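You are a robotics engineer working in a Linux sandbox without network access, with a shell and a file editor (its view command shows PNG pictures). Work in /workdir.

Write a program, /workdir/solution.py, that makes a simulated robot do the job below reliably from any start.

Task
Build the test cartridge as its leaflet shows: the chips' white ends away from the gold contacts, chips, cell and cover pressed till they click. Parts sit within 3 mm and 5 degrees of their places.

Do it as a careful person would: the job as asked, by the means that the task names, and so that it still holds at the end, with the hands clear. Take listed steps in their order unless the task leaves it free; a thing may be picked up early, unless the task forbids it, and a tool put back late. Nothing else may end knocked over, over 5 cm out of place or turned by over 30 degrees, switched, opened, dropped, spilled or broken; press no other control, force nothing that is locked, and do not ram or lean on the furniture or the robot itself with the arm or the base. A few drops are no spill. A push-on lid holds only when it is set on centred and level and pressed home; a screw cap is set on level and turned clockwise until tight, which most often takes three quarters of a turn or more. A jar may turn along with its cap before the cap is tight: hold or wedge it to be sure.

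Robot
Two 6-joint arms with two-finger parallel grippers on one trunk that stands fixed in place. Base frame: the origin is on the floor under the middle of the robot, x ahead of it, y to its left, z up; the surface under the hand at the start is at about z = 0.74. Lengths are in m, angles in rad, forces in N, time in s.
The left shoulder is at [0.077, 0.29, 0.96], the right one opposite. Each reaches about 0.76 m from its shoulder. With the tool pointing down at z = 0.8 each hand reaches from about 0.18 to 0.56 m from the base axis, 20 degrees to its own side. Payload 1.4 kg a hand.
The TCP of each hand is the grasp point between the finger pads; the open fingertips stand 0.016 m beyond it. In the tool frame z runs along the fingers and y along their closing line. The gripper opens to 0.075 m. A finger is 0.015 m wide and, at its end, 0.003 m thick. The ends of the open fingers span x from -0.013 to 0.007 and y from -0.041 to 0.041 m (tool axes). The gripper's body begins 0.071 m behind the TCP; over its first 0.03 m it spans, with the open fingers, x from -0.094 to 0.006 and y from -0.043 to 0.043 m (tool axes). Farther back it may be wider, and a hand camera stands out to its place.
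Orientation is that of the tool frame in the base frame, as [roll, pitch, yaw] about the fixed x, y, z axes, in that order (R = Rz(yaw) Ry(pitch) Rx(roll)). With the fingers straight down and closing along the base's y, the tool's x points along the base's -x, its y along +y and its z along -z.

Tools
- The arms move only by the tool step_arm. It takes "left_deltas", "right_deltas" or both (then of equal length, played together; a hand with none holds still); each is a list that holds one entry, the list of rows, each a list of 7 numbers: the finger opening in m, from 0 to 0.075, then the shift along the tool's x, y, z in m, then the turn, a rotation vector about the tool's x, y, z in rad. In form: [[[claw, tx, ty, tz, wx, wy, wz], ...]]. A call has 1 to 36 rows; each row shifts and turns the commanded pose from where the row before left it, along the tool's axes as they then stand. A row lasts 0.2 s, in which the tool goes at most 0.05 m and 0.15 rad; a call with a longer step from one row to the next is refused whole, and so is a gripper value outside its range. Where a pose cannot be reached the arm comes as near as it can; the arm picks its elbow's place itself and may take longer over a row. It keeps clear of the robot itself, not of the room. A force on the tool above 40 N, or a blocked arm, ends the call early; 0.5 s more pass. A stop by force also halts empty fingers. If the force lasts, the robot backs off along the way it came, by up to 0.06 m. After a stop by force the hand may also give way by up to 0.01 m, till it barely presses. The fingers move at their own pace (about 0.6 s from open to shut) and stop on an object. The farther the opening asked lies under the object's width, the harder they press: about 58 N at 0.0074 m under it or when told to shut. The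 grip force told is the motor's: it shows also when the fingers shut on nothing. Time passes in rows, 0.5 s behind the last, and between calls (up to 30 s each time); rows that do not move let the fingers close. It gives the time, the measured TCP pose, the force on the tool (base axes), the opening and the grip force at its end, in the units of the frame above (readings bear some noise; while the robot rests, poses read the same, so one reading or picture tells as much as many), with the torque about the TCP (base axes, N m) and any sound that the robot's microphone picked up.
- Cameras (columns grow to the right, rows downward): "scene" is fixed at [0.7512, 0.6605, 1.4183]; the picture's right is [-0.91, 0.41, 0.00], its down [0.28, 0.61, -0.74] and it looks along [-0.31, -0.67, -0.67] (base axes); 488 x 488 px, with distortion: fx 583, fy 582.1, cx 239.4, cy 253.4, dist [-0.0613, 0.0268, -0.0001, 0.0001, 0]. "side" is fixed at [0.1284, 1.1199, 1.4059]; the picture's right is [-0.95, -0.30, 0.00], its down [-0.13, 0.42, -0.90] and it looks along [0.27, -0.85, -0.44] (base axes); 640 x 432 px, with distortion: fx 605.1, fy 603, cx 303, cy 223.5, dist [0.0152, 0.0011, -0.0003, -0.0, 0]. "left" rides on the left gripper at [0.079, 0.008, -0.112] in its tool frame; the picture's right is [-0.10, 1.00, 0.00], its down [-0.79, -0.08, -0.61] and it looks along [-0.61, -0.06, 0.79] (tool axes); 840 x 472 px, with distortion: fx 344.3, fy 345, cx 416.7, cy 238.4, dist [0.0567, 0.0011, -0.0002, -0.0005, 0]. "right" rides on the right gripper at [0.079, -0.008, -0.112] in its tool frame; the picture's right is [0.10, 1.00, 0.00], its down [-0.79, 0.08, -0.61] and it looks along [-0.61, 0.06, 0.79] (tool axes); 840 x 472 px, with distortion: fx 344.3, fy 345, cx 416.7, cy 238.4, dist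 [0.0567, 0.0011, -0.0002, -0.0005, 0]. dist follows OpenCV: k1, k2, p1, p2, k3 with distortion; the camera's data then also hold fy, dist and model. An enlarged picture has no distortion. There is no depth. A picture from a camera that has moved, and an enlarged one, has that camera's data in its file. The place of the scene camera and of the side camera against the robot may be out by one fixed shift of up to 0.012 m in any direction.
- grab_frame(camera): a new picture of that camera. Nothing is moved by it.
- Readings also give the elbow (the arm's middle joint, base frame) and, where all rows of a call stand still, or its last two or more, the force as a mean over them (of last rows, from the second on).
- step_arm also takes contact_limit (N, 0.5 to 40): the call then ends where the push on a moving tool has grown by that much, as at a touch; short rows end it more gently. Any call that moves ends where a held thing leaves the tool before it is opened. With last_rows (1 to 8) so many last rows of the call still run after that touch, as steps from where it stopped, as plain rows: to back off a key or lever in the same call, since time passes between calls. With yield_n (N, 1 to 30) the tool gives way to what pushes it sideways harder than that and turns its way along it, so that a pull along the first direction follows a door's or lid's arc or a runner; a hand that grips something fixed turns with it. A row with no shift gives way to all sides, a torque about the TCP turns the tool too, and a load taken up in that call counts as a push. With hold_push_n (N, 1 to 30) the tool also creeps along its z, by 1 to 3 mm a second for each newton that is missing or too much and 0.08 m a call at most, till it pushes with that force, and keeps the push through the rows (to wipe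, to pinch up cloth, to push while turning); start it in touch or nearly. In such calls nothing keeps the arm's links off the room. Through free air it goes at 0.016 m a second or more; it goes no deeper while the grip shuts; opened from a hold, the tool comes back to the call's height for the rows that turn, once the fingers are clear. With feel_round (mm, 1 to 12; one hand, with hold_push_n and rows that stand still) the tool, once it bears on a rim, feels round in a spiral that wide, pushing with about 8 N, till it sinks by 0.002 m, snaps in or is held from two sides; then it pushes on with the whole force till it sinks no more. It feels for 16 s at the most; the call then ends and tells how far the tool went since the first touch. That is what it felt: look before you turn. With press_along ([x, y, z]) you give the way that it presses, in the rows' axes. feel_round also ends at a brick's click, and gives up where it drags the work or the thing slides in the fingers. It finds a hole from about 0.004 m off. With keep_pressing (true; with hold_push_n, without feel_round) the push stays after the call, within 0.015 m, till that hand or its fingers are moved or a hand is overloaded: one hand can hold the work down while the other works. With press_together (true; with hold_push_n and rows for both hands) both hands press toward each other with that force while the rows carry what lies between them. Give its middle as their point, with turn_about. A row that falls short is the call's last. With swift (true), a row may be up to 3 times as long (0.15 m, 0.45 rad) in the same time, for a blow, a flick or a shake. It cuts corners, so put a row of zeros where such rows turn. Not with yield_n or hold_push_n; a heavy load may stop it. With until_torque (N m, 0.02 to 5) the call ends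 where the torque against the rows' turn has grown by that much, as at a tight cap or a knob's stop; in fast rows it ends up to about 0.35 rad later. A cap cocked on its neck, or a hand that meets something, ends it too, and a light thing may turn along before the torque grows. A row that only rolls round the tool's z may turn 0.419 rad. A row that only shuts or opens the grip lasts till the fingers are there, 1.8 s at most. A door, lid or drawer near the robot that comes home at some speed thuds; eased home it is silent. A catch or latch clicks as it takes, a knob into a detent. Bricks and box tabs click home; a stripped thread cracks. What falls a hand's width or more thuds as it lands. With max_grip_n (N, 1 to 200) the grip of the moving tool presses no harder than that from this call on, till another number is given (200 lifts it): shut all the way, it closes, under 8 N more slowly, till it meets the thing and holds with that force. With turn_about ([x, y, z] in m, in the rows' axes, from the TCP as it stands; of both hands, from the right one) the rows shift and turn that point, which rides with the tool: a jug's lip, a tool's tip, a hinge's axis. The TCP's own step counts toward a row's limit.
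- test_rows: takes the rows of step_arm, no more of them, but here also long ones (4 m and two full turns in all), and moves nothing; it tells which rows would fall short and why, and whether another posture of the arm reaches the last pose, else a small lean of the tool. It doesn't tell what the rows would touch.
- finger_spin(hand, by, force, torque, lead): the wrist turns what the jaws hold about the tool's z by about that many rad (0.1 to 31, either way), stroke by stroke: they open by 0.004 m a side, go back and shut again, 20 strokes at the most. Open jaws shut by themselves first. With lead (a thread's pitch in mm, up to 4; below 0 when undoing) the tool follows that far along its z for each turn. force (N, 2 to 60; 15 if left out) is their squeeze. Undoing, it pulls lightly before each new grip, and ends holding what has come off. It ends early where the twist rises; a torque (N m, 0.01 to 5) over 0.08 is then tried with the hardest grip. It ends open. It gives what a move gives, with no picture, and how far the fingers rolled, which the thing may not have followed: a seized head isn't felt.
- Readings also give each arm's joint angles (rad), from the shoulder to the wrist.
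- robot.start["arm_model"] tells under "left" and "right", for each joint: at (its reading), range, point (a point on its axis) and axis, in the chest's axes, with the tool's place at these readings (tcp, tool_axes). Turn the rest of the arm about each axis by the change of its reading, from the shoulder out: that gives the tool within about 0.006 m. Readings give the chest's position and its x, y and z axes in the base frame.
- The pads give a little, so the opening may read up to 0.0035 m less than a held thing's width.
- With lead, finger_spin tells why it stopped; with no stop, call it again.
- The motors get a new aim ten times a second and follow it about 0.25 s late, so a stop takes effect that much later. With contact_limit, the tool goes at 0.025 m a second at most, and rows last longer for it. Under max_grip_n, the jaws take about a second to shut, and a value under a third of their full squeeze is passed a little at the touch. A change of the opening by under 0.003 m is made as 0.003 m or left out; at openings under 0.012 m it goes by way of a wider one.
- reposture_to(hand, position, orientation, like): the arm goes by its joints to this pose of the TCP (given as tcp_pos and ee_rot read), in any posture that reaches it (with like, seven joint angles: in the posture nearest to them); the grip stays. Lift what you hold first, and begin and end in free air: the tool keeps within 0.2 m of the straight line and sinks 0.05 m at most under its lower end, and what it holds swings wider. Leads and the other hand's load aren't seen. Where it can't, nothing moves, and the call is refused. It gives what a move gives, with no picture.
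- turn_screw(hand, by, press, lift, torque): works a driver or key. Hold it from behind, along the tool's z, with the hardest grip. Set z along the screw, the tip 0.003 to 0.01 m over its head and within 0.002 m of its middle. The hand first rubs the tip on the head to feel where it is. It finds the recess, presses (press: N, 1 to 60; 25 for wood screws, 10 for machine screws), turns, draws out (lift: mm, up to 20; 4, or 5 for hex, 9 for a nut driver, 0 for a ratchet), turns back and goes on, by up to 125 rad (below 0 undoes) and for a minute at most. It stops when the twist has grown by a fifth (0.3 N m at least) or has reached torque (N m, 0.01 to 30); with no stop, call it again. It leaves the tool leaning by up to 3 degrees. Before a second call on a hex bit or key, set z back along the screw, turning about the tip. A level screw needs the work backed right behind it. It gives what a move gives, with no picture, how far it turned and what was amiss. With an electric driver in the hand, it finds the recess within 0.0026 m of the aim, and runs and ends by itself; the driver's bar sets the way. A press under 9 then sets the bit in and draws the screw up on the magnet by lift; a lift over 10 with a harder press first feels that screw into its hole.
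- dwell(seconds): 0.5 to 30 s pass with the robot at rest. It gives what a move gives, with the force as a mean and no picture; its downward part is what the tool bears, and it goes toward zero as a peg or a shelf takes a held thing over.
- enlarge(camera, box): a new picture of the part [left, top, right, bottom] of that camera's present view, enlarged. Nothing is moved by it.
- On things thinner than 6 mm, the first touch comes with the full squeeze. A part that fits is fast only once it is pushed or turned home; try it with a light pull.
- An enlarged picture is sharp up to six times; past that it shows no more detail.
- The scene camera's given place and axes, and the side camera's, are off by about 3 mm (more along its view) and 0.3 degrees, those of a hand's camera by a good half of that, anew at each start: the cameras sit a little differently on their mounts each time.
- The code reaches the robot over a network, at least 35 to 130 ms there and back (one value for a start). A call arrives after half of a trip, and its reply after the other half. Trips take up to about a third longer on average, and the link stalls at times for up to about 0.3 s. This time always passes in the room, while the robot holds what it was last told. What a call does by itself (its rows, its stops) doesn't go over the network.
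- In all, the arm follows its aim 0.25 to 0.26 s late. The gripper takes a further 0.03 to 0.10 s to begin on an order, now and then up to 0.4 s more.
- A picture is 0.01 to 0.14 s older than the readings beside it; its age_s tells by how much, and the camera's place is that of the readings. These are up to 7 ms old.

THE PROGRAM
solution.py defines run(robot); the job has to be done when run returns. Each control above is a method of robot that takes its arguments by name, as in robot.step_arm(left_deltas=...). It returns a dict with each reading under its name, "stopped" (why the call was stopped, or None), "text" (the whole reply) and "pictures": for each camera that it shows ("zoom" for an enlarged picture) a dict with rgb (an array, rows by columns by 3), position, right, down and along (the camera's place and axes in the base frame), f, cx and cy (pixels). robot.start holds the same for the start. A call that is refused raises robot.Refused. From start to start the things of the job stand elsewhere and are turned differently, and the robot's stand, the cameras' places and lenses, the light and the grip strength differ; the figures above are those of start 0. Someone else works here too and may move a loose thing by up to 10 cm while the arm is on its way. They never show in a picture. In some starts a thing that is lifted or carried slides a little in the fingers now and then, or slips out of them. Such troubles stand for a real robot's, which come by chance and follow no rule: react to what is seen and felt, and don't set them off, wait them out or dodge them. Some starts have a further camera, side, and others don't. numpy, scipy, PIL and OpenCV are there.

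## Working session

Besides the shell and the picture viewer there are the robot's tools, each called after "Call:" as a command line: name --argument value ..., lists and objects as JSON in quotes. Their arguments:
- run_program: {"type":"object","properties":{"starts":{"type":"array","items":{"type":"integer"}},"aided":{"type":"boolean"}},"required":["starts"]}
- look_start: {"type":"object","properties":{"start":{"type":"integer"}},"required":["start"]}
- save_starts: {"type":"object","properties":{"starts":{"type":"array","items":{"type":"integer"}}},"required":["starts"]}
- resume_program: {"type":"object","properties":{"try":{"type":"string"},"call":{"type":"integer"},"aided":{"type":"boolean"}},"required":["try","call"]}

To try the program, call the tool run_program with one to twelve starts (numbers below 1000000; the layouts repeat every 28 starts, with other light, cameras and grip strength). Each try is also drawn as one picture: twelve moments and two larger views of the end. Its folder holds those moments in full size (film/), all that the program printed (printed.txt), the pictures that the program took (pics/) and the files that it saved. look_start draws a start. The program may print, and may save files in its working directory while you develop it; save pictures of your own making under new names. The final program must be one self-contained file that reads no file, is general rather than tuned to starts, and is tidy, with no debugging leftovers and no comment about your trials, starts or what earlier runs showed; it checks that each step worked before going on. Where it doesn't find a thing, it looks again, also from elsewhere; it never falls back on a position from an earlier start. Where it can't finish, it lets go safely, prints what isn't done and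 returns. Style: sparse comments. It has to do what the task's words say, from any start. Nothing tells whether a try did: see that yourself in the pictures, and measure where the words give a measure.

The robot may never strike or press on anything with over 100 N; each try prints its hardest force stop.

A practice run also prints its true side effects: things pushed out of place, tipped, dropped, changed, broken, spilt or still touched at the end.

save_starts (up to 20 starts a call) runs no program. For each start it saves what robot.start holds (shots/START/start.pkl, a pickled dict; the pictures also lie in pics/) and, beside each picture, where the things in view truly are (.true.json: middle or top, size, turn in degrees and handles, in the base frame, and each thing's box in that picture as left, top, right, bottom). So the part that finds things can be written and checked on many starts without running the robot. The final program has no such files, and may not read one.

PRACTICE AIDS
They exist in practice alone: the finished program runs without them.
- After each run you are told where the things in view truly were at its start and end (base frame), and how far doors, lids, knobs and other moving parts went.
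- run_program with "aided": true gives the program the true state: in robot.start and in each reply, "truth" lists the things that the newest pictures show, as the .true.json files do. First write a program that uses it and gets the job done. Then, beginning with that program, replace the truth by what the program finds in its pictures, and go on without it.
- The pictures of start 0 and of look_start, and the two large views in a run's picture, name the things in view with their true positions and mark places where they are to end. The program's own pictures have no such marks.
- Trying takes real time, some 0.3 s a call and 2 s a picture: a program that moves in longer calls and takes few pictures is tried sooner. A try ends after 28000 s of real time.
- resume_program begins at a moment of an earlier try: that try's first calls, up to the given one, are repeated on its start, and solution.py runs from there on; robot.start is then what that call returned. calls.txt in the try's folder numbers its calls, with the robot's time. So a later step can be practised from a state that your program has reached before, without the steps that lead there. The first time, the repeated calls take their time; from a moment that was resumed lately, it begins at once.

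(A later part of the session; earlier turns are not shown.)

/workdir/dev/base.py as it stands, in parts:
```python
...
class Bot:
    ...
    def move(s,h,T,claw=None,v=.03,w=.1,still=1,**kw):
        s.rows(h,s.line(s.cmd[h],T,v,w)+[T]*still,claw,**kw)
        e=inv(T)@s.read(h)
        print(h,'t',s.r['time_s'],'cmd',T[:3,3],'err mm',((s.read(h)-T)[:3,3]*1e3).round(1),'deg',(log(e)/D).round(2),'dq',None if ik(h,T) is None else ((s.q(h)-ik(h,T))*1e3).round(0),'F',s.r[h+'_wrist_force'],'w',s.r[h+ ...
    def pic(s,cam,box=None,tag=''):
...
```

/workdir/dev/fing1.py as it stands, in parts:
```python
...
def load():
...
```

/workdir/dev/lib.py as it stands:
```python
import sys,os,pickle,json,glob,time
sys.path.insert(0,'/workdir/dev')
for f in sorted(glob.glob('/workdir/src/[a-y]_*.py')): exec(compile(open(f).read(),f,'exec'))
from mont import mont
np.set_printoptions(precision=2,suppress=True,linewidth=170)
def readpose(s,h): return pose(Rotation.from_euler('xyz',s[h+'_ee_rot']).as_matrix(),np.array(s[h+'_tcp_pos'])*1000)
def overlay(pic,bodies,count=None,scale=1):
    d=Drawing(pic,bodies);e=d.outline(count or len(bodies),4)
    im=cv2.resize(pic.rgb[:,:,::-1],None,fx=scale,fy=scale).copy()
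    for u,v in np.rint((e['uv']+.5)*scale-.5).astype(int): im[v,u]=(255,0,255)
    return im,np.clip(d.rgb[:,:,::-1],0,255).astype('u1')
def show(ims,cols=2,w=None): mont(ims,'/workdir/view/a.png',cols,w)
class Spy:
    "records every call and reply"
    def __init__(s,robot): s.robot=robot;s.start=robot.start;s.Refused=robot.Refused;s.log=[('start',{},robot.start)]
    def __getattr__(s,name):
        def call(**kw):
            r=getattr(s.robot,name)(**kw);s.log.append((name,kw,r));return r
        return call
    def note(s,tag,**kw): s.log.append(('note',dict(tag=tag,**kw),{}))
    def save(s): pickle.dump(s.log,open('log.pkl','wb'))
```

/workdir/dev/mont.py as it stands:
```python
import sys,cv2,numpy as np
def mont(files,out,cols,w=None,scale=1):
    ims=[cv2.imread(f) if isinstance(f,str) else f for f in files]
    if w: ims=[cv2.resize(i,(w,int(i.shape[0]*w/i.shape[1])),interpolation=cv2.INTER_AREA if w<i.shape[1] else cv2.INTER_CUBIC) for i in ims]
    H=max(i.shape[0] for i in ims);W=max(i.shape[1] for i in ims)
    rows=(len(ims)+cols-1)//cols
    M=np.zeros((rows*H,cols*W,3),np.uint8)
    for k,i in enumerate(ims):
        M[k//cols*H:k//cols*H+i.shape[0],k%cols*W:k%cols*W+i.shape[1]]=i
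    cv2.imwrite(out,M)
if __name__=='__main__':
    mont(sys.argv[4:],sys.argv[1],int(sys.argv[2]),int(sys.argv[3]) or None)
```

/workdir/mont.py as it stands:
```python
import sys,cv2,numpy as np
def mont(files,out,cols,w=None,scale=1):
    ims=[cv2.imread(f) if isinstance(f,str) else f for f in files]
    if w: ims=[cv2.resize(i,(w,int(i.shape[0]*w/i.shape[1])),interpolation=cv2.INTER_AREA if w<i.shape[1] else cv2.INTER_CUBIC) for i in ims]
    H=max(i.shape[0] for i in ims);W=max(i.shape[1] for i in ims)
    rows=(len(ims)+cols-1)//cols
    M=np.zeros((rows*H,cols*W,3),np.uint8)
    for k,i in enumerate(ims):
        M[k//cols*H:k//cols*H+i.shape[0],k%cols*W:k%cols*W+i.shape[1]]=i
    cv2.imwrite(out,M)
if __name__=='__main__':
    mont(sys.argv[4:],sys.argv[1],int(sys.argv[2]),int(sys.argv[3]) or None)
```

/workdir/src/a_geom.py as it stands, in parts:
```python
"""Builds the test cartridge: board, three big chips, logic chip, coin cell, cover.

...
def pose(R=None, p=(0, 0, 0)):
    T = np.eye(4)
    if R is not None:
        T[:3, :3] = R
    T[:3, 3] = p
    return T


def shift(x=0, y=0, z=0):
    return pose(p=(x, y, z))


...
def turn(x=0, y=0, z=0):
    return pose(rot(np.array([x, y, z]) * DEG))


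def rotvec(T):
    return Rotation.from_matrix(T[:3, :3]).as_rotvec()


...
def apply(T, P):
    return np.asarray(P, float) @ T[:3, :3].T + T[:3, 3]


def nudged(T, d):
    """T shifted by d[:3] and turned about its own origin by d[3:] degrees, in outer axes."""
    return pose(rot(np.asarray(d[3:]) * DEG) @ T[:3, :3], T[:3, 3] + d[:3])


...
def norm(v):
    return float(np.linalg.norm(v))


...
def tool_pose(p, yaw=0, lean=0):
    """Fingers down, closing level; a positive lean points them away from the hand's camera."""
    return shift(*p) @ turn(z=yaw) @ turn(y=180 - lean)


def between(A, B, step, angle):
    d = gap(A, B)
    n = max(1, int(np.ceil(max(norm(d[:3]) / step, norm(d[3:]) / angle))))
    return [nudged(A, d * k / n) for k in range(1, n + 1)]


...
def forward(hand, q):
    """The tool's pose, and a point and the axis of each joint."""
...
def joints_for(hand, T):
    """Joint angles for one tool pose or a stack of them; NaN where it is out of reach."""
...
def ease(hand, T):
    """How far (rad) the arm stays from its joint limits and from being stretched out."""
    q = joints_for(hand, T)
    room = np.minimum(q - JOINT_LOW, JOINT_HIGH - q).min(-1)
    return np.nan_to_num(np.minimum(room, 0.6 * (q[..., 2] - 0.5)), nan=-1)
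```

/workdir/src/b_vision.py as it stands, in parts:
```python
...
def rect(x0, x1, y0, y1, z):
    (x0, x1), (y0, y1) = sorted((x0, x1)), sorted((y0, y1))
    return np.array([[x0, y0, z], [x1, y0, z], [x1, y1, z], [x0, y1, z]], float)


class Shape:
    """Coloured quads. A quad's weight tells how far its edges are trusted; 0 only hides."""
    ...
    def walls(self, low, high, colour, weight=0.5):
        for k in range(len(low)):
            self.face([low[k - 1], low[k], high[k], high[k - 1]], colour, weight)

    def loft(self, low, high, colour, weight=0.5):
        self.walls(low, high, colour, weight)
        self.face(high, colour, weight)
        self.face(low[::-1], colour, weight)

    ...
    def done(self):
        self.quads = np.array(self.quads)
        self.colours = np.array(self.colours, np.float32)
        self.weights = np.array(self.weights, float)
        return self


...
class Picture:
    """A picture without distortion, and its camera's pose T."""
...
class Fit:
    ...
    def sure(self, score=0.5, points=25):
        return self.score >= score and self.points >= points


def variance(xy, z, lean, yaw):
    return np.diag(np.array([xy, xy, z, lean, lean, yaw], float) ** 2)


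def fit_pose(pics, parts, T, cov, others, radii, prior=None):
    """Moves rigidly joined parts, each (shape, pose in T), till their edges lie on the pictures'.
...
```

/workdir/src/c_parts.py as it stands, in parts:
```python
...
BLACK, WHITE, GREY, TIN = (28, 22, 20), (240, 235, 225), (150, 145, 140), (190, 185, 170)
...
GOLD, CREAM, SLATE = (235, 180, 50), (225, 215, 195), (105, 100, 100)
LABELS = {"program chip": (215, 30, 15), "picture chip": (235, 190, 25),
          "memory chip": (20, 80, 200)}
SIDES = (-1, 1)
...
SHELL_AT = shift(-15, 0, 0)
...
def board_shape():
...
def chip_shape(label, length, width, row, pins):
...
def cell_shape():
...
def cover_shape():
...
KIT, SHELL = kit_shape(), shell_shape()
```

View /workdir/view/a.png

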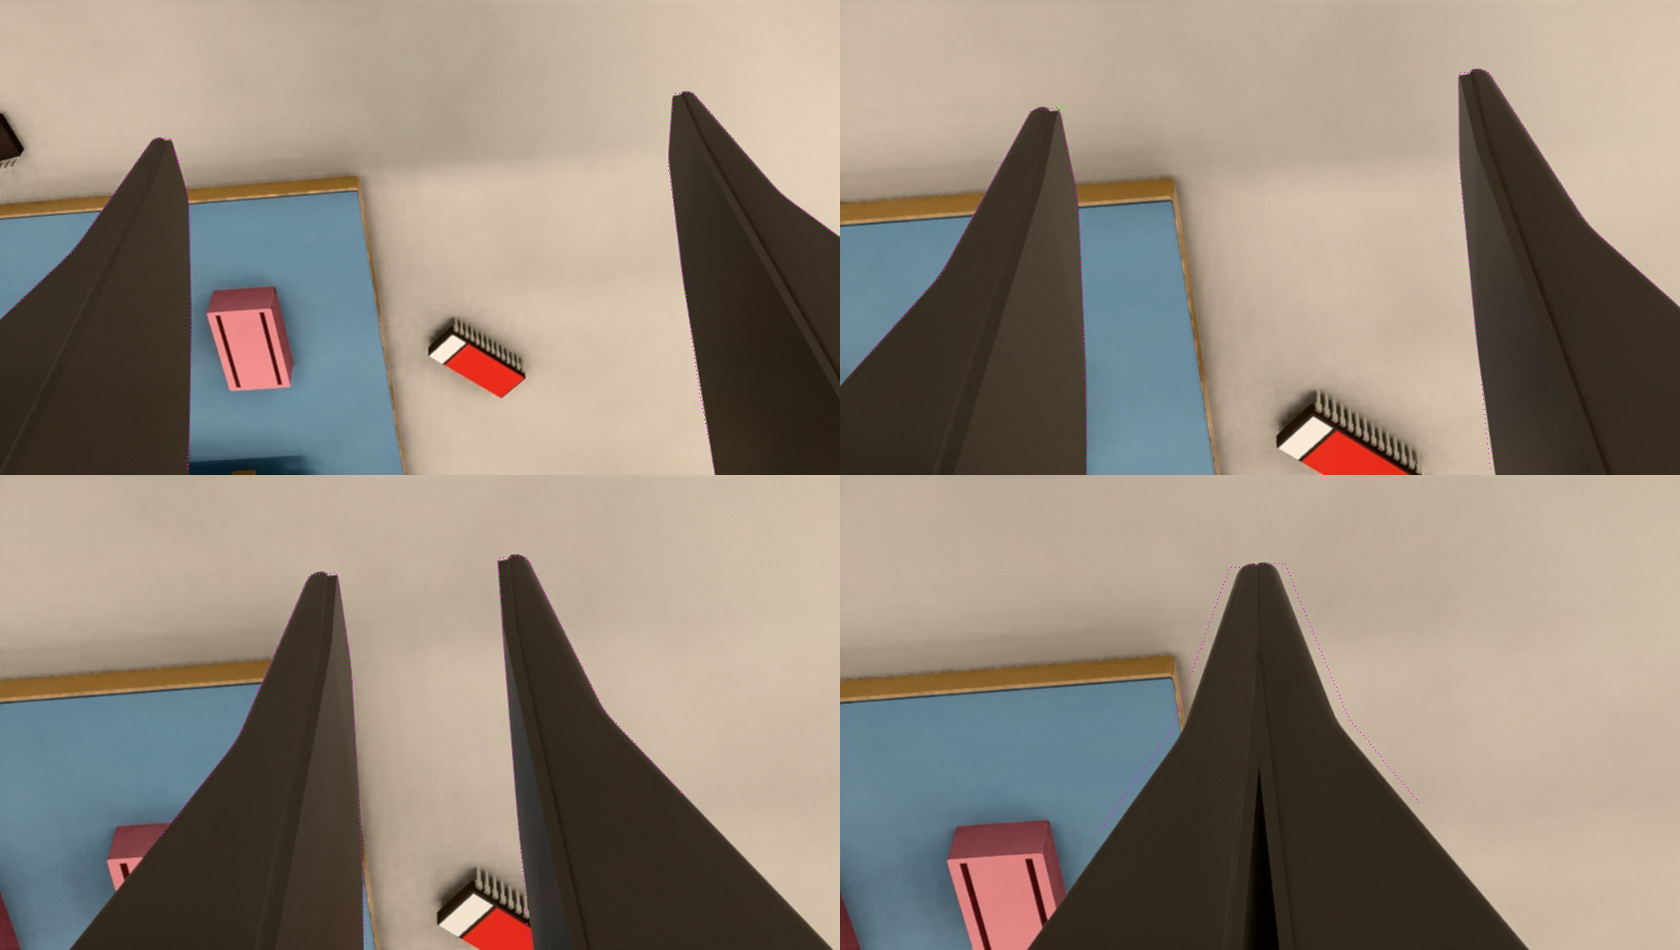

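```bash
cd /workdir && cat >> src/c_parts.py <<'E'


# ---------------------------------------------------------------- the gripper

def finger_sections(d):
    return [rect(x0, x1, 0, d * thick, z) for x0, x1, thick, z in (
        (-94, 6.5, 32, -66), (-32.1, 6.5, 12.5, -25), (-26.6, 6, 7.66, -12.4), (-5.9, 6.15, 2.75, 14.55))]


def finger_shape(d, weight):
    s, sections = Shape(), finger_sections(d)
    s.walls(sections[0], sections[1], BLACK, 0)
    s.walls(sections[1], sections[2], BLACK, weight)
    s.loft(sections[2], sections[3], BLACK, weight)
    return s.done()


def palm_shape():
    s = Shape()
    s.box(-94, 8, -70, 70, -101, -62, BLACK, 0)
    return s.done()


PALM = palm_shape()
FINGERS = {(d, weight): finger_shape(d, weight) for d in SIDES for weight in (0, 1)}


def finger_bodies(T, width, weight=0):
    return [(FINGERS[d, weight], T @ shift(y=d * width / 2)) for d in SIDES]
E
cd dev; cat > back.py <<'E'
from lib import *
L=pickle.load(open('/workdir/runs/008_start0/log.pkl','rb'))
K=shift(525,20,751)
def mount_of(pic,read,w):
    M=inv(read)@pic.T;pic.T=np.eye(4)
    f=fit_pose([pic],finger_bodies(inv(M),w,1),np.eye(4),variance(1.6,1.6,.1,.1),[],(5,2,1,.5))
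    return inv(f.T@inv(M)),f
M={}
for i,(n,kw,r) in enumerate(L):
    if n=='note' and kw['tag']=='fing' and kw['w']>.01:
        pic=Picture.of(L[i+1][2]['pictures']['zoom']);m,f=mount_of(pic,kw['read'],kw['w']*1000);print(kw['h'],kw['w'],m[:3,3],f.score,f.points);M.setdefault(kw['h'],m)
    if n=='note' and kw['tag']=='back':
        pic=Picture.of(L[i+1][2]['pictures']['zoom']);pic.T=kw['read']@M['left']
        piv=kw['read']
        f=fit_pose([pic],[(KIT,inv(piv)@K),(SHELL,inv(piv)@K@SHELL_AT)],piv,variance(6,6,3,3),finger_bodies(piv,75),(20,8,3,1.5,.7))
        true=piv@inv(f.T)@piv
        print(gap(piv,true),f.score,f.points,np.sqrt(np.diag(f.cov)))
E
python back.py
```

```text
left 0.0749 [  78.72    6.2  -112.13] 0.9038880139257087 131
left 0.04 [  78.97    6.17 -112.18] 0.9090318098400242 138
left 0.0161 [  79.25    6.19 -112.42] 0.9206698629879249 129
right 0.0749 [  79.43   -9.35 -110.29] 0.8943626686690556 128
right 0.04 [  79.66   -9.23 -110.3 ] 0.9303184800784419 138
right 0.0161 [  79.68   -9.05 -110.21] 0.9129280408631661 122
[ 0.34  5.84 -4.97  0.76  1.53 -0.59] 0.8255012144905451 1032 [0.04 0.06 0.07 0.04 0.05 0.04]
[-0.3   3.6  -3.67  0.69  1.35 -0.77] 0.8352684938848833 1078 [0.04 0.06 0.05 0.04 0.04 0.04]
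[ 1.24  5.93 -3.75  0.8   1.39 -0.46] 0.8201346941458947 996 [0.04 0.06 0.06 0.04 0.04 0.04]
[-0.43  3.89 -4.64  0.82  1.38 -0.78] 0.8300069924190373 1099 [0.04 0.06 0.05 0.04 0.04 0.04]
[-0.28  3.78 -3.8   0.8   1.35 -0.7 ] 0.8358748745107323 1077 [0.04 0.06 0.05 0.04 0.04 0.04]
[-0.07  4.52 -4.76  0.83  1.51 -0.75] 0.8246724871479595 1072 [0.04 0.06 0.05 0.04 0.04 0.04]
```

```bash
cd /workdir/dev; cat > reach.py <<'E'
from lib import *
def G(p,yaw,lean,roll=0): return shift(*p)@turn(y=-roll)@tool_pose((0,0,0),yaw,lean)@shift(z=-14)
print('PCB by socket ends: best ease over lean for roll 0,5,10,15,20')
for kx in (475,525):
  for ky in (-80,-30,20,70,120):
    out=[]
    for roll in (0,5,10,15,20):
        best=max((min(ease('left',G((kx+52,ky+184,766),yaw,l,roll)),ease('left',G((kx-11,ky-1,761),yaw,l,roll))),yaw,l) for yaw in (-90,90) for l in range(-40,46,5))
        out.append('%5.2f %3d %3d'%best)
    print(kx,ky,' | '.join(out))
print('sockets: lean range with ease>.05')
for kx in (475,525):
  for ky in (-80,-30,20,70,120):
   for dy in (45,-42):
    out=[]
    for h,yaw in (('left',0),('left',-90),('left',90),('right',0),('right',90),('right',-90)):
        ok=[l for l in range(-40,61,5) if ease(h,G((kx-11,ky+dy,768),yaw,l))>.05]
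        out.append(f'{h[0]}{yaw}:'+(f'{ok[0]:3d}..{ok[-1]:3d}' if ok else '   --   '))
    print(kx,ky,f'{dy:4d}',' | '.join(out))
E
python reach.py
```

```text
PCB by socket ends: best ease over lean for roll 0,5,10,15,20
475 -80  0.49 -90  45 |  0.57 -90  45 |  0.64 -90  45 |  0.69 -90  45 |  0.74 -90  45
475 -30  0.49 -90  45 |  0.58 -90  45 |  0.65 -90  40 |  0.70 -90  35 |  0.72 -90  30
475 20  0.47 -90  40 |  0.56 -90  35 |  0.63 -90  25 |  0.67 -90  20 |  0.70 -90  15
475 70  0.46 -90  25 |  0.55 -90  15 |  0.62 -90  10 |  0.65 -90   5 |  0.66 -90   0
475 120  0.45 -90  10 |  0.54 -90   0 |  0.59 -90  -5 |  0.62 -90  -5 |  0.65 -90 -10
525 -80  0.20 -90  45 |  0.33 -90  45 |  0.44 -90  45 |  0.53 -90  45 |  0.59 -90  45
525 -30  0.20 -90  45 |  0.34 -90  45 |  0.44 -90  45 |  0.53 -90  40 |  0.62 -90  40
525 20  0.17 -90  40 |  0.32 -90  35 |  0.44 -90  35 |  0.54 -90  30 |  0.62 -90  25
525 70  0.14 -90  25 |  0.31 -90  20 |  0.43 -90  20 |  0.54 -90  20 |  0.61 -90  10
525 120  0.14 -90  10 |  0.31 -90  10 |  0.43 -90  10 |  0.53 -90   5 |  0.57 -90  -5
sockets: lean range with ease>.05
475 -80   45 l0: 10.. 60 | l-90: 10.. 60 | l90:   --    | r0:  0.. 60 | r90: -5.. 60 | r-90:-40..-15
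475 -80  -42 l0: 30.. 60 | l-90: 30.. 60 | l90:   --    | r0:-10.. 60 | r90:-25.. 60 | r-90:-40.. 15
475 -30   45 l0:  5.. 60 | l-90:  0.. 60 | l90:-40..-25 | r0: 10.. 60 | r90: 10.. 60 | r-90:   --   
475 -30  -42 l0: 20.. 60 | l-90: 20.. 60 | l90:   --    | r0: -5.. 60 | r90:-15.. 60 | r-90:-40..  0
475 20   45 l0:  0.. 60 | l-90:-10.. 60 | l90:-40.. -5 | r0: 20.. 60 | r90: 20.. 60 | r-90:   --   
475 20  -42 l0: 10.. 60 | l-90: 10.. 60 | l90:   --    | r0:  5.. 60 | r90:  0.. 60 | r-90:-40..-20
475 70   45 l0:-10.. 60 | l-90:-25.. 60 | l90:-40.. 10 | r0: 30.. 60 | r90: 30.. 60 | r-90:   --   
475 70  -42 l0:  0.. 60 | l-90:  0.. 60 | l90:-40..-15 | r0: 10.. 60 | r90: 10.. 60 | r-90:   --   
475 120   45 l0:-10.. 60 | l-90:-35.. 60 | l90:-40.. 25 | r0: 45.. 60 | r90: 40.. 60 | r-90:   --   
475 120  -42 l0: -5.. 60 | l-90:-15.. 60 | l90:-40..  0 | r0: 20.. 60 | r90: 20.. 60 | r-90:   --   
525 -80   45 l0: 25.. 60 | l-90: 30.. 60 | l90:   --    | r0: 15.. 60 | r90: 15.. 60 | r-90:-40.. -5
525 -80  -42 l0: 40.. 60 | l-90: 45.. 60 | l90:   --    | r0:  5.. 60 | r90:-10.. 60 | r-90:-40.. 20
525 -30   45 l0: 15.. 60 | l-90: 15.. 60 | l90:-40..-15 | r0: 20.. 60 | r90: 25.. 60 | r-90:   --   
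525 -30  -42 l0: 30.. 60 | l-90: 35.. 60 | l90:   --    | r0: 10.. 60 | r90:  5.. 60 | r-90:-40..  5
525 20   45 l0: 10.. 60 | l-90:  5.. 60 | l90:-40..  5 | r0: 30.. 60 | r90: 35.. 60 | r-90:   --   
525 20  -42 l0: 20.. 60 | l-90: 25.. 60 | l90:   --    | r0: 15.. 60 | r90: 15.. 60 | r-90:-40..-10
525 70   45 l0:  5.. 60 | l-90: -5.. 60 | l90:-40.. 15 | r0: 40.. 60 | r90: 45.. 60 | r-90:   --   
525 70  -42 l0: 15.. 60 | l-90: 15.. 60 | l90:-40..-10 | r0: 20.. 60 | r90: 25.. 60 | r-90:   --   
525 120   45 l0:  0.. 60 | l-90:-20.. 60 | l90:-40.. 25 | r0: 55.. 60 | r90: 55.. 60 | r-90:   --   
525 120  -42 l0: 10.. 60 | l-90:  5.. 60 | l90:-40..  5 | r0: 30.. 60 | r90: 35.. 60 | r-90:   --   
```

```bash
cd /workdir && cat > src/d_arm.py <<'E'
# ---------------------------------------------------------------- the robot

class Link:
    """The robot's controls and its latest readings."""

    def __init__(self, robot):
        self.robot, self.readings = robot, dict(robot.start)

    def call(self, control, **arguments):
        reply = getattr(self.robot, control)(**arguments)
        self.readings.update(reply)
        return reply


class Camera:
    def __init__(self, link, name):
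        self.link, self.name = link, name
        self.lens = link.robot.start["pictures"][name]
        self.first = Picture.of(self.lens)

    def shoot(self, T, focus=None):
        """A picture from pose T: all of the view, or enlarged round the points in focus."""
        if focus is None:
            shot = self.link.call("grab_frame", camera=self.name)["pictures"][self.name]
        else:
            C = apply(inv(T), focus)
            xy = (C[:, :2] / np.maximum(C[:, 2:], 20)).clip(-1.5, 1.5)
            xy *= 1 + (self.lens.get("dist") or [0])[0] * (xy ** 2).sum(1, keepdims=True)
            uv = xy * self.lens["f"] + [self.lens["cx"], self.lens["cy"]]
            size = np.array([self.first.w, self.first.h])
            half = size / 2 * np.clip((np.ptp(uv, axis=0) / size).max(), 1 / 6, 0.99)
            middle = ((uv.min(0) + uv.max(0)) / 2).clip(half, size - half)
            box = np.r_[middle - half, middle + half].round(1).tolist()
            shot = self.link.call("enlarge", camera=self.name, box=box)["pictures"]["zoom"]
        pic = Picture.of(shot)
        pic.T = T
        return pic


class ArmError:
    """A Gaussian process over the arm's postures for how far the tool is from its reading."""

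    PLAY = 0.12

    def __init__(self, hand):
        self.hand, self.sightings = hand, []

    def features(self, T):
        q = joints_for(self.hand, T)
        if np.isnan(q).any():
            q = joints_for(self.hand, shift(*(0.1 * ([60, 300 * HANDS[self.hand], 960] - T[:3, 3]))) @ T)
        q = np.nan_to_num(q)
        _, points, axes = forward(self.hand, q)
        J = np.c_[np.cross(axes, T[:3, 3] - points) * DEG, axes].T
        lever = np.linalg.norm(T[:2, 3] - points[:, :2], axis=1) / 400
        tool = np.kron(np.diag([2.0, 2.0]), T[:3, :3])
        return q, J, np.c_[0.7 * J, 0.7 * (J * lever)[:, 1:4], tool, np.diag([7, 7, 7, 0.3, 0.3, 0.5])]

    @staticmethod
    def kernel(a, b):
        near = np.exp(-0.5 * ((a[0] - b[0]) ** 2).sum() / 0.7 ** 2)
        return a[2] @ b[2].T + near * 0.25 ** 2 * a[1] @ b[1].T

    def learn(self, read, true, cov):
        f = self.features(read)
        noise = cov + self.PLAY ** 2 * f[1] @ f[1].T + variance(0.2, 0.2, 0.05, 0.05)
        kept = [s for s in self.sightings if norm(s[0][0] - f[0]) > 0.08
                or np.trace(s[2]) < 0.5 * np.trace(noise)]
        self.sightings = kept[-29:] + [(f, gap(read, true), noise)]
        self.inverse = np.linalg.inv(np.block([
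            [self.kernel(a[0], b[0]) + a[2] * (a is b) for b in self.sightings] for a in self.sightings]))

    def at(self, T):
        """The error to expect at the reading T, and its covariance."""
        f = self.features(T)
        cov = self.kernel(f, f) + self.PLAY ** 2 * f[1] @ f[1].T
        if not self.sightings:
            return np.zeros(6), cov
        K = np.hstack([self.kernel(f, s[0]) for s in self.sightings])
        gain = K @ self.inverse
        return gain @ np.concatenate([s[1] for s in self.sightings]), cov - gain @ K.T


class Arm:
    """T is where the tool truly is, as far as known; aim is the pose last commanded."""

    def __init__(self, link, hand):
        self.link, self.hand = link, hand
        self.camera, self.error = Camera(link, hand), ArmError(hand)
        self.aim = self.T = self.read()
        self.claw = self.width()
        self.mount = inv(self.T) @ self.camera.first.T
        self.play = np.zeros(6)

    def reading(self, name):
        return self.link.readings[f"{self.hand}_{name}"]

    def read(self):
        R = Rotation.from_euler("xyz", self.reading("ee_rot")).as_matrix()
        return pose(R, np.array(self.reading("tcp_pos")) * 1000)

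    def width(self):
        return self.reading("gripper_width") * 1000

    def doubt(self):
        return self.error.at(self.read())[1]

    def seen_at(self, T, cov):
        self.error.learn(self.read(), T, cov)
        self.T, self.play = T, gap(self.read(), T) - self.error.at(self.read())[0]

    def reading_for(self, T):
        return nudged(T, -self.error.at(nudged(T, -self.error.at(T)[0]))[0])

    def follow(self, path, claw=None, **options):
        """Moves through true poses, one a row. Over a short way the present lag will stay."""
        self.claw = self.claw if claw is None else claw
        lag = gap(self.reading_for(self.T), self.aim)
        far = norm(gap(self.T, path[-1]) * [1, 1, 1, 2, 2, 2])
        first = gap(self.T, self.aim)
        last = gap(path[-1], self.reading_for(path[-1])) + lag * np.exp(-(far / 20) ** 2)
        aims = [nudged(T, first + (last - first) * (k + 1) / len(path)) for k, T in enumerate(path)]
        return self.command(aims, **options)

    def command(self, aims, **options):
        rows, before = [], self.read()
        for target in aims:
            for T in between(self.aim, target, 48, 8.3):
                d = inv(self.aim) @ T
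                step = np.r_[(d[:3, 3] / 1000).round(4), rotvec(d).round(3)]
                rows.append([round(float(np.clip(self.claw, 0, 75)) / 1000, 4), *step.tolist()])
                self.aim = self.aim @ pose(rot(step[3:]), step[:3] * 1000)
        for k in range(0, len(rows), 36):
            reply = self.link.call("step_arm", **{f"{self.hand}_deltas": [rows[k:k + 36]]}, **options)
            if reply["stopped"]:
                self.aim = self.read()
                break
        self.play = self.play * np.exp(-(norm(gap(before, self.read())[:3]) / 20) ** 2)
        self.T = nudged(self.read(), self.error.at(self.read())[0] + self.play)
        return reply

    def go(self, T, claw=None, step=25, **options):
        return self.follow(between(self.T, T, step, 7), claw, **options)

    def grip(self, claw, **options):
        self.claw = claw
        return self.command([self.aim], **options)
E
cat > dev/exp.py <<'E'
from lib import *
SHAPES={'cartridge board':board_shape(),'logic chip':chip_shape(None,13.19,3.34,3.81,10),'coin cell':cell_shape(),'cartridge cover':cover_shape(),**{k:chip_shape(c,18.25,7.14,7.62,14) for k,c in LABELS.items()}}
HEIGHT={'cartridge board':7.7,'logic chip':10,'coin cell':5,'cartridge cover':19.6,**{k:10 for k in LABELS}}
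def truth_of(n):
    out={}
    for f in glob.glob(f'/workdir/shots/{n}/pics/*.true.json'):
        for t in json.load(open(f))['things']: out[t['name']]=t
    return out
def truth_pose(t):
    c=np.array(t['centre'])*1000
    if t['name']=='cartridge kit board': return shift(c[0],c[1],751)@turn(z=t['yaw']+90)
    return shift(*c)@turn(z=t['yaw']+90)@turn(x=180 if t['tilt']>90 else 0)@shift(z=-HEIGHT[t['name']]/2)
def corners(T,h): return apply(T,np.array(list(itertools.product(*[(-a,a) for a in h]))))
class X:
    def __init__(s,robot,n):
        s.R=Spy(robot);s.link=Link(s.R);s.arm={h:Arm(s.link,h) for h in HANDS}
        tr=truth_of(n);s.K=truth_pose(tr['cartridge kit board']);s.P={k:truth_pose(tr[k]) for k in SHAPES}
        s.built=[];s.held={};s.k=0
        for a in s.arm.values():
            pic=a.camera.shoot(a.mount,corners(shift(z=0),(8,48,20)))
            f=fit_pose([pic],finger_bodies(np.eye(4),a.width(),1),np.eye(4),variance(1.6,1.6,.1,.1),[],(5,2,1,.5))
            a.mount=inv(f.T)@a.mount;print('mount',a.mount[:3,3],f.score)
            s.look(a)
    def fixed(s): return [(KIT,s.K),(SHELL,s.K@SHELL_AT)]+[(SHAPES[k],s.P[k]) for k in s.built]
    def loose(s,but=None):
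        for k,(a,G) in s.held.items(): s.P[k]=a.T@G
        return [(SHAPES[k],s.P[k]) for k in SHAPES if k not in s.built and k!=but]
    def fingers(s): return sum([finger_bodies(a.T,a.width())+[(PALM,a.T)] for a in s.arm.values()],[])
    def look(s,a,focus=None):
        T=a.T;pic=a.camera.shoot(T@a.mount,focus);cov=4*a.doubt()
        sd=np.sqrt(np.trace(cov[:3,:3]))+np.sqrt(np.trace(cov[3:,3:]))*2
        radii=[r for r in (40,20,8,4) if r<3*sd]+[2,1]+([.5] if focus is not None else [])
        f=fit_pose([pic],[(sh,inv(T)@at) for sh,at in s.fixed()],T,cov,s.loose()+s.fingers(),radii)
        true=T@inv(f.T)@T
        print(' look',a.hand,'d',gap(T,true),'sd',np.sqrt(np.diag(cov))/2,'score %.2f'%f.score,f.points)
        if f.sure(.4): a.seen_at(true,f.cov)
        pic.T=a.T@a.mount;return pic
    def find(s,name,pics,cov,radii):
        T0=s.held[name][0].T@s.held[name][1] if name in s.held else s.P[name]
        f=fit_pose(pics,[(SHAPES[name],np.eye(4))],T0,cov,[b for b in s.fixed() if b[0] is not SHAPES[name]]+s.loose(name)+s.fingers(),radii)
        print(' find',name,'d',gap(T0,f.T),'sd',np.sqrt(np.diag(f.cov)),'score %.2f'%f.score,f.points)
        s.P[name]=f.T
        if name in s.held: s.held[name]=(s.held[name][0],inv(s.held[name][0].T)@f.T)
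        return f
    def snap(s,pic,tag):
        s.k+=1;im=overlay(pic,s.fixed()+s.loose()+s.fingers())[0];cv2.putText(im,f'{s.k} {tag}',(5,22),0,.8,(255,0,255),2)
        cv2.imwrite(f'o{s.k:02d}.png',im)
    def say(s,a,r,tag):
        extra=[l for l in r['text'].split('\n') if not any(l.startswith(p) for p in ('left_','right_','chest','time_s','left joints','right joints'))]
        print(tag,'call',len([1 for l in s.R.log if l[0] not in('note','start')]),'t',r['time_s'],'T',a.T[:3,3],'aim-read',gap(a.read(),a.aim)[:3],'F',a.reading('wrist_force'),'w %.1f'%a.width(),'gf',a.reading('grip_force'),'|',r['stopped'],'|',extra)
    def servo(s,a,name,G,tol=.6,half=(30,30,10),n=5,cov=None):
        "tool to P[name]@G"
        for k in range(n):
            pic=s.look(a,corners(s.P[name],half));s.find(name,[pic],cov if cov is not None else variance(2,1,1.5,3),(4,2,1,.5) if k==0 else (2,1,.5))
            e=gap(a.T,s.P[name]@G);print('servo',e)
            if norm(e[:3])<tol and norm(e[3:])<1: break
            a.go(s.P[name]@G)
        s.snap(pic,'servo '+name)
    def bring(s,a,name,goal,tol=.5,half=(35,35,10),n=7):
        for k in range(n):
            pic=s.look(a,corners(goal,half));s.find(name,[pic],variance(1.5,1.5,3,3),(4,2,1,.5) if k==0 else (2,1,.5))
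            e=gap(s.P[name],goal);print('bring',e)
            if norm(e[:2])<tol and abs(e[2])<1 and norm(e[3:])<1: break
            a.go(goal@inv(s.held[name][1]))
        s.snap(pic,'bring '+name)
def grasp(p,yaw,lean):
    "lowest finger corner at height p[2], pad centred on p"
    R=tool_pose((0,0,0),yaw,lean);c=apply(R,[[-6,0,15.3],[6.5,0,15.3]])
    low=c[np.argmin(c[:,2])];mid=c.mean(0)
    return shift(p[0]-mid[0],p[1]-mid[1],p[2]-low[2])@R
E
cat > solution.py <<'E'
import sys; sys.path.insert(0,'/workdir/dev')
from exp import *
def run(robot):
    x=X(robot,0);a=x.arm['left'];n='cartridge board'
    try:
        x.arm['right'].go(tool_pose((300,-400,960)),step=45)
        G=grasp((4,-1,3),-90,25)
        a.go(shift(z=50)@x.P[n]@G,claw=50,step=45);x.snap(x.look(a),'hover')
        a.go(shift(z=12)@x.P[n]@G);x.servo(a,n,shift(z=12)@G,half=(30,60,8))
        x.say(a,a.go(x.P[n]@G),'down');x.servo(a,n,G,half=(30,60,8))
        x.say(a,a.grip(0),'grip');x.held[n]=(a,inv(a.T)@x.P[n])
        x.say(a,a.go(shift(z=25)@a.T),'lift')
        pic=x.look(a,corners(x.P[n],(30,60,8)));x.find(n,[pic],variance(2,2,3,3),(4,2,1));x.snap(pic,'lifted')
        goal=x.K@SHELL_AT@shift(z=7.15)
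        x.say(a,a.go(shift(z=25)@goal@inv(x.held[n][1])),'carry');x.look(a)
        a.go(shift(z=9)@goal@inv(x.held[n][1]));x.bring(a,n,shift(z=9)@goal,half=(35,70,10))
        for z in (5,2,0,-2):
            x.say(a,a.go(shift(z=z)@goal@inv(x.held[n][1])),f'down {z}')
            pic=x.look(a,corners(goal,(35,70,10)));x.find(n,[pic],variance(1,1,2,2),(2,1,.5));print('   rel',gap(goal,x.P[n]))
        x.snap(pic,'set')
        x.say(a,a.grip(46),'open');del x.held[n]
        x.say(a,a.go(shift(z=30)@a.T),'up')
        pic=x.look(a,corners(goal,(35,70,10)));x.find(n,[pic],variance(1,1,2,2),(2,1,.5));print('   rel',gap(goal,x.P[n]));x.snap(pic,'placed')
        x.built.append(n);B=x.P[n]
        n='program chip';G=grasp((0,0,3.5),-90,25)
        for yaw in (0,-90):
            for lean in (20,30,40): print(yaw,lean,ease('left',x.P[n]@grasp((0,0,3.5),yaw,lean)))
    finally: x.R.save()
E
```

```text
(no output)
```

Call:
run_program --starts '[0]'

```text
start 0: the program crashed; ended at 0 s after 0 calls; force stops 0; side effects: none; picture: runs/010_start0/film.png
truly, at the start (base frame, m): cartridge board middle [0.573, 0.205, 0.767], turned -90.0 degrees; program chip middle [0.508, 0.334, 0.745], turned 136.0 degrees; picture chip middle [0.398, -0.062, 0.745], turned -159.0 degrees; memory chip middle [0.401, 0.173, 0.745], turned 10.0 degrees; logic chip middle [0.48, -0.105, 0.763], turned -90.0 degrees; coin cell middle [0.48, -0.175, 0.763], turned -90.0 degrees; cartridge cover middle [0.591, -0.155, 0.761], turned -45.0 degrees; cartridge bottom shell middle [0.51, 0.02, 0.757], turned -90.0 degrees; cartridge kit board middle [0.525, 0.02, 0.751], turned -90.0 degrees
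truly, at the end (base frame, m): cartridge board middle [0.573, 0.205, 0.767], turned -90.0 degrees; program chip middle [0.508, 0.334, 0.745], turned 136.0 degrees; picture chip middle [0.398, -0.062, 0.745], turned -159.0 degrees; memory chip middle [0.401, 0.173, 0.745], turned 10.0 degrees; logic chip middle [0.48, -0.105, 0.763], turned -90.0 degrees; coin cell middle [0.48, -0.175, 0.763], turned -90.0 degrees; cartridge cover middle [0.591, -0.155, 0.761], turned -45.0 degrees; cartridge bottom shell middle [0.51, 0.02, 0.757], turned -90.0 degrees; cartridge kit board middle [0.525, 0.02, 0.751], turned -90.0 degrees
Traceback (most recent call last):
  File "solution.py", line 4, in run
    x=X(robot,0);a=x.arm['left'];n='cartridge board'
  File "/workdir/dev/exp.py", line 20, in __init__
    pic=a.camera.shoot(a.mount,corners(shift(z=0),(8,48,20)))
  File "/workdir/src/d_arm.py", line 28, in shoot
    xy *= 1 + (self.lens.get("dist") or [0])[0] * (xy ** 2).sum(1, keepdims=True)
               ^^^^^^^^^^^^^^^^^^^^^^^^^^^^
ValueError: The truth value of an array with more than one element is ambiguous. Use a.any() or a.all()
```

```bash
cd /workdir && d=$(ls -d runs/*_start0 | tail -1); cat $d/printed.txt; rm -f view/a.png; python mont.py view/a.png 2 700 $d/o*.png
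```

```text
Traceback (most recent call last):
  File "solution.py", line 4, in run
    x=X(robot,0);a=x.arm['left'];n='cartridge board'
  File "/workdir/dev/exp.py", line 20, in __init__
    pic=a.camera.shoot(a.mount,corners(shift(z=0),(8,48,20)))
  File "/workdir/src/d_arm.py", line 28, in shoot
    xy *= 1 + (self.lens.get("dist") or [0])[0] * (xy ** 2).sum(1, keepdims=True)
               ^^^^^^^^^^^^^^^^^^^^^^^^^^^^
ValueError: The truth value of an array with more than one element is ambiguous. Use a.any() or a.all()[ WARN:0@0.006] global loadsave.cpp:275 findDecoder imread_('runs/010_start0/o*.png'): can't open/read file: check file path/integrity
Traceback (most recent call last):
  File "/workdir/mont.py", line 12, in <module>
    mont(sys.argv[4:],sys.argv[1],int(sys.argv[2]),int(sys.argv[3]) or None)
    ~~~~^^^^^^^^^^^^^^^^^^^^^^^^^^^^^^^^^^^^^^^^^^^^^^^^^^^^^^^^^^^^^^^^^^^^
  File "/workdir/mont.py", line 4, in mont
    if w: ims=[cv2.resize(i,(w,int(i.shape[0]*w/i.shape[1])),interpolation=cv2.INTER_AREA if w<i.shape[1] else cv2.INTER_CUBIC) for i in ims]
                                   ^^^^^^^
AttributeError: 'NoneType' object has no attribute 'shape'
```

```bash
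cd /workdir && python - <<'E'
s=open('src/d_arm.py').read()
s=s.replace('''            xy *= 1 + (self.lens.get("dist") or [0])[0] * (xy ** 2).sum(1, keepdims=True)
''','''            if self.lens.get("dist") is not None:
                xy *= 1 + self.lens["dist"][0] * (xy ** 2).sum(1, keepdims=True)
''')
open('src/d_arm.py','w').write(s)
E
cat > last.sh <<'E'
#!/bin/bash
# last.sh [start]: newest run folder
ls -d /workdir/runs/*_start${1:-*} | tail -1
E
chmod +x last.sh
```

```text
(no output)
```

Call:
run_program --starts '[0]'

```text
start 0: the program ran to its end; ended at 40 s after 59 calls; force stops 0; side effects: none; picture: runs/011_start0/film.png
truly, at the start (base frame, m): cartridge board middle [0.573, 0.205, 0.767], turned -90.0 degrees; program chip middle [0.508, 0.334, 0.745], turned 136.0 degrees; picture chip middle [0.398, -0.062, 0.745], turned -159.0 degrees; memory chip middle [0.401, 0.173, 0.745], turned 10.0 degrees; logic chip middle [0.48, -0.105, 0.763], turned -90.0 degrees; coin cell middle [0.48, -0.175, 0.763], turned -90.0 degrees; cartridge cover middle [0.591, -0.155, 0.761], turned -45.0 degrees; cartridge bottom shell middle [0.51, 0.02, 0.757], turned -90.0 degrees; cartridge kit board middle [0.525, 0.02, 0.751], turned -90.0 degrees
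truly, at the end (base frame, m): cartridge board middle [0.511, 0.02, 0.762], turned -90.0 degrees; program chip middle [0.508, 0.334, 0.745], turned 136.0 degrees; picture chip middle [0.398, -0.062, 0.745], turned -159.0 degrees; memory chip middle [0.401, 0.173, 0.745], turned 10.0 degrees; logic chip middle [0.48, -0.105, 0.763], turned -90.0 degrees; coin cell middle [0.48, -0.175, 0.763], turned -90.0 degrees; cartridge cover middle [0.591, -0.155, 0.761], turned -45.0 degrees; cartridge bottom shell middle [0.51, 0.02, 0.757], turned -90.0 degrees; cartridge kit board middle [0.525, 0.02, 0.751], turned -90.0 degrees; cartridge leaflet middle [0.767, 0.081, 0.873], turned -89.0 degrees
  ] sd [0.05 0.1  0.07 0.05 0.09 0.07] score 0.81 1265
bring [-1.49  0.14 -2.17  0.04  0.38  0.12]
 look left d [-0.56 -1.42  0.14  0.02 -0.06 -0.17] sd [1.34 1.45 1.64 0.2  0.27 0.22] score 0.80 569
 find cartridge board d [-0.01  0.01  0.04  0.01  0.01  0.02] sd [0.05 0.1  0.07 0.05 0.09 0.07] score 0.80 1300
bring [-0.    0.73  0.34  0.14 -0.13  0.19]
down 5 call 49 t 34.2 T [513.3   25.74 782.94] aim-read [ 0.23 -0.3  -1.45] F [9.1, -4.9, 1.4] w 36.9 gf 58.1 | None | []
 look left d [-0.57 -0.32 -0.56  0.    0.01  0.02] sd [1.35 1.46 1.64 0.2  0.27 0.22] score 0.77 571
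 find cartridge board d [ 0.01 -0.01 -0.03  0.01 -0.02 -0.01] sd [0.05 0.1  0.07 0.05 0.09 0.07] score 0.81 1281
   rel [-1.53  0.13  5.71 -0.13  0.23 -0.17]
down 2 call 51 t 35.4 T [513.29  24.28 777.73] aim-read [ 1.08  0.71 -0.5 ] F [-2.7, 1.7, 0.1] w 36.9 gf 57.3 | None | []
 look left d [ 0.94  1.45  0.66 -0.04  0.06 -0.02] sd [1.37 1.48 1.67 0.2  0.27 0.23] score 0.78 596
 find cartridge board d [-0.04  0.01 -0.01  0.03  0.02 -0.03] sd [0.05 0.11 0.07 0.06 0.09 0.07] score 0.80 1249
   rel [ 0.15  0.46  1.66  0.06 -0.22  0.36]
down 0 call 53 t 36.6 T [514.91  25.87 776.93] aim-read [ 0.31  0.05 -0.67] F [-6.2, 2.2, 0.2] w 36.9 gf 57.8 | None | []
 look left d [-0.26 -0.46 -0.04  0.06 -0.06  0.07] sd [1.35 1.46 1.64 0.2  0.27 0.22] score 0.75 573
 find cartridge board d [-0.01 -0.03 -0.01 -0.02  0.    0.  ] sd [0.05 0.1  0.06 0.05 0.09 0.07] score 0.83 1306
   rel [ 0.52  0.16  0.15  0.09 -0.17 -0.02]
down -2 call 55 t 37.9 T [514.65  25.32 776.38] aim-read [-0.16  0.   -2.32] F [1.8, -0.1, 4.2] w 36.9 gf 58.2 | None | []
 look left d [ 0.02 -0.22  0.17  0.01  0.02 -0.09] sd [1.36 1.47 1.65 0.2  0.27 0.22] score 0.79 637
 find cartridge board d [0.03 0.05 0.02 0.02 0.01 0.  ] sd [0.05 0.1  0.06 0.05 0.09 0.06] score 0.83 1299
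   rel [ 0.56 -0.14 -0.17  0.01 -0.15  0.01]
open call 57 t 39.3 T [514.57  25.19 776.66] aim-read [-0.06 -0.1  -2.42] F [0.3, -0.8, 2.4] w 46.0 gf 0.0 | None | []
up call 58 t 40.3 T [513.29  25.74 803.18] aim-read [ 1.24 -0.47  3.17] F [0.8, -0.8, -2.2] w 46.0 gf 0.0 | None | []
 look left d [-0.54  0.2  -1.34  0.08 -0.04  0.08] sd [1.32 1.45 1.64 0.2  0.27 0.22] score 0.78 511
 find cartridge board d [-0.13 -0.11  0.04  0.   -0.    0.  ] sd [0.04 0.11 0.1  0.07 0.11 0.06] score 0.91 1517
   rel [ 0.42 -0.26 -0.13  0.01 -0.15  0.02]
0 20 -0.4152906238149967
0 30 -0.49481666030194704
0 40 -1.0
-90 20 -0.3031097504955964
-90 30 -0.39107248286907303
-90 40 -1.0
```

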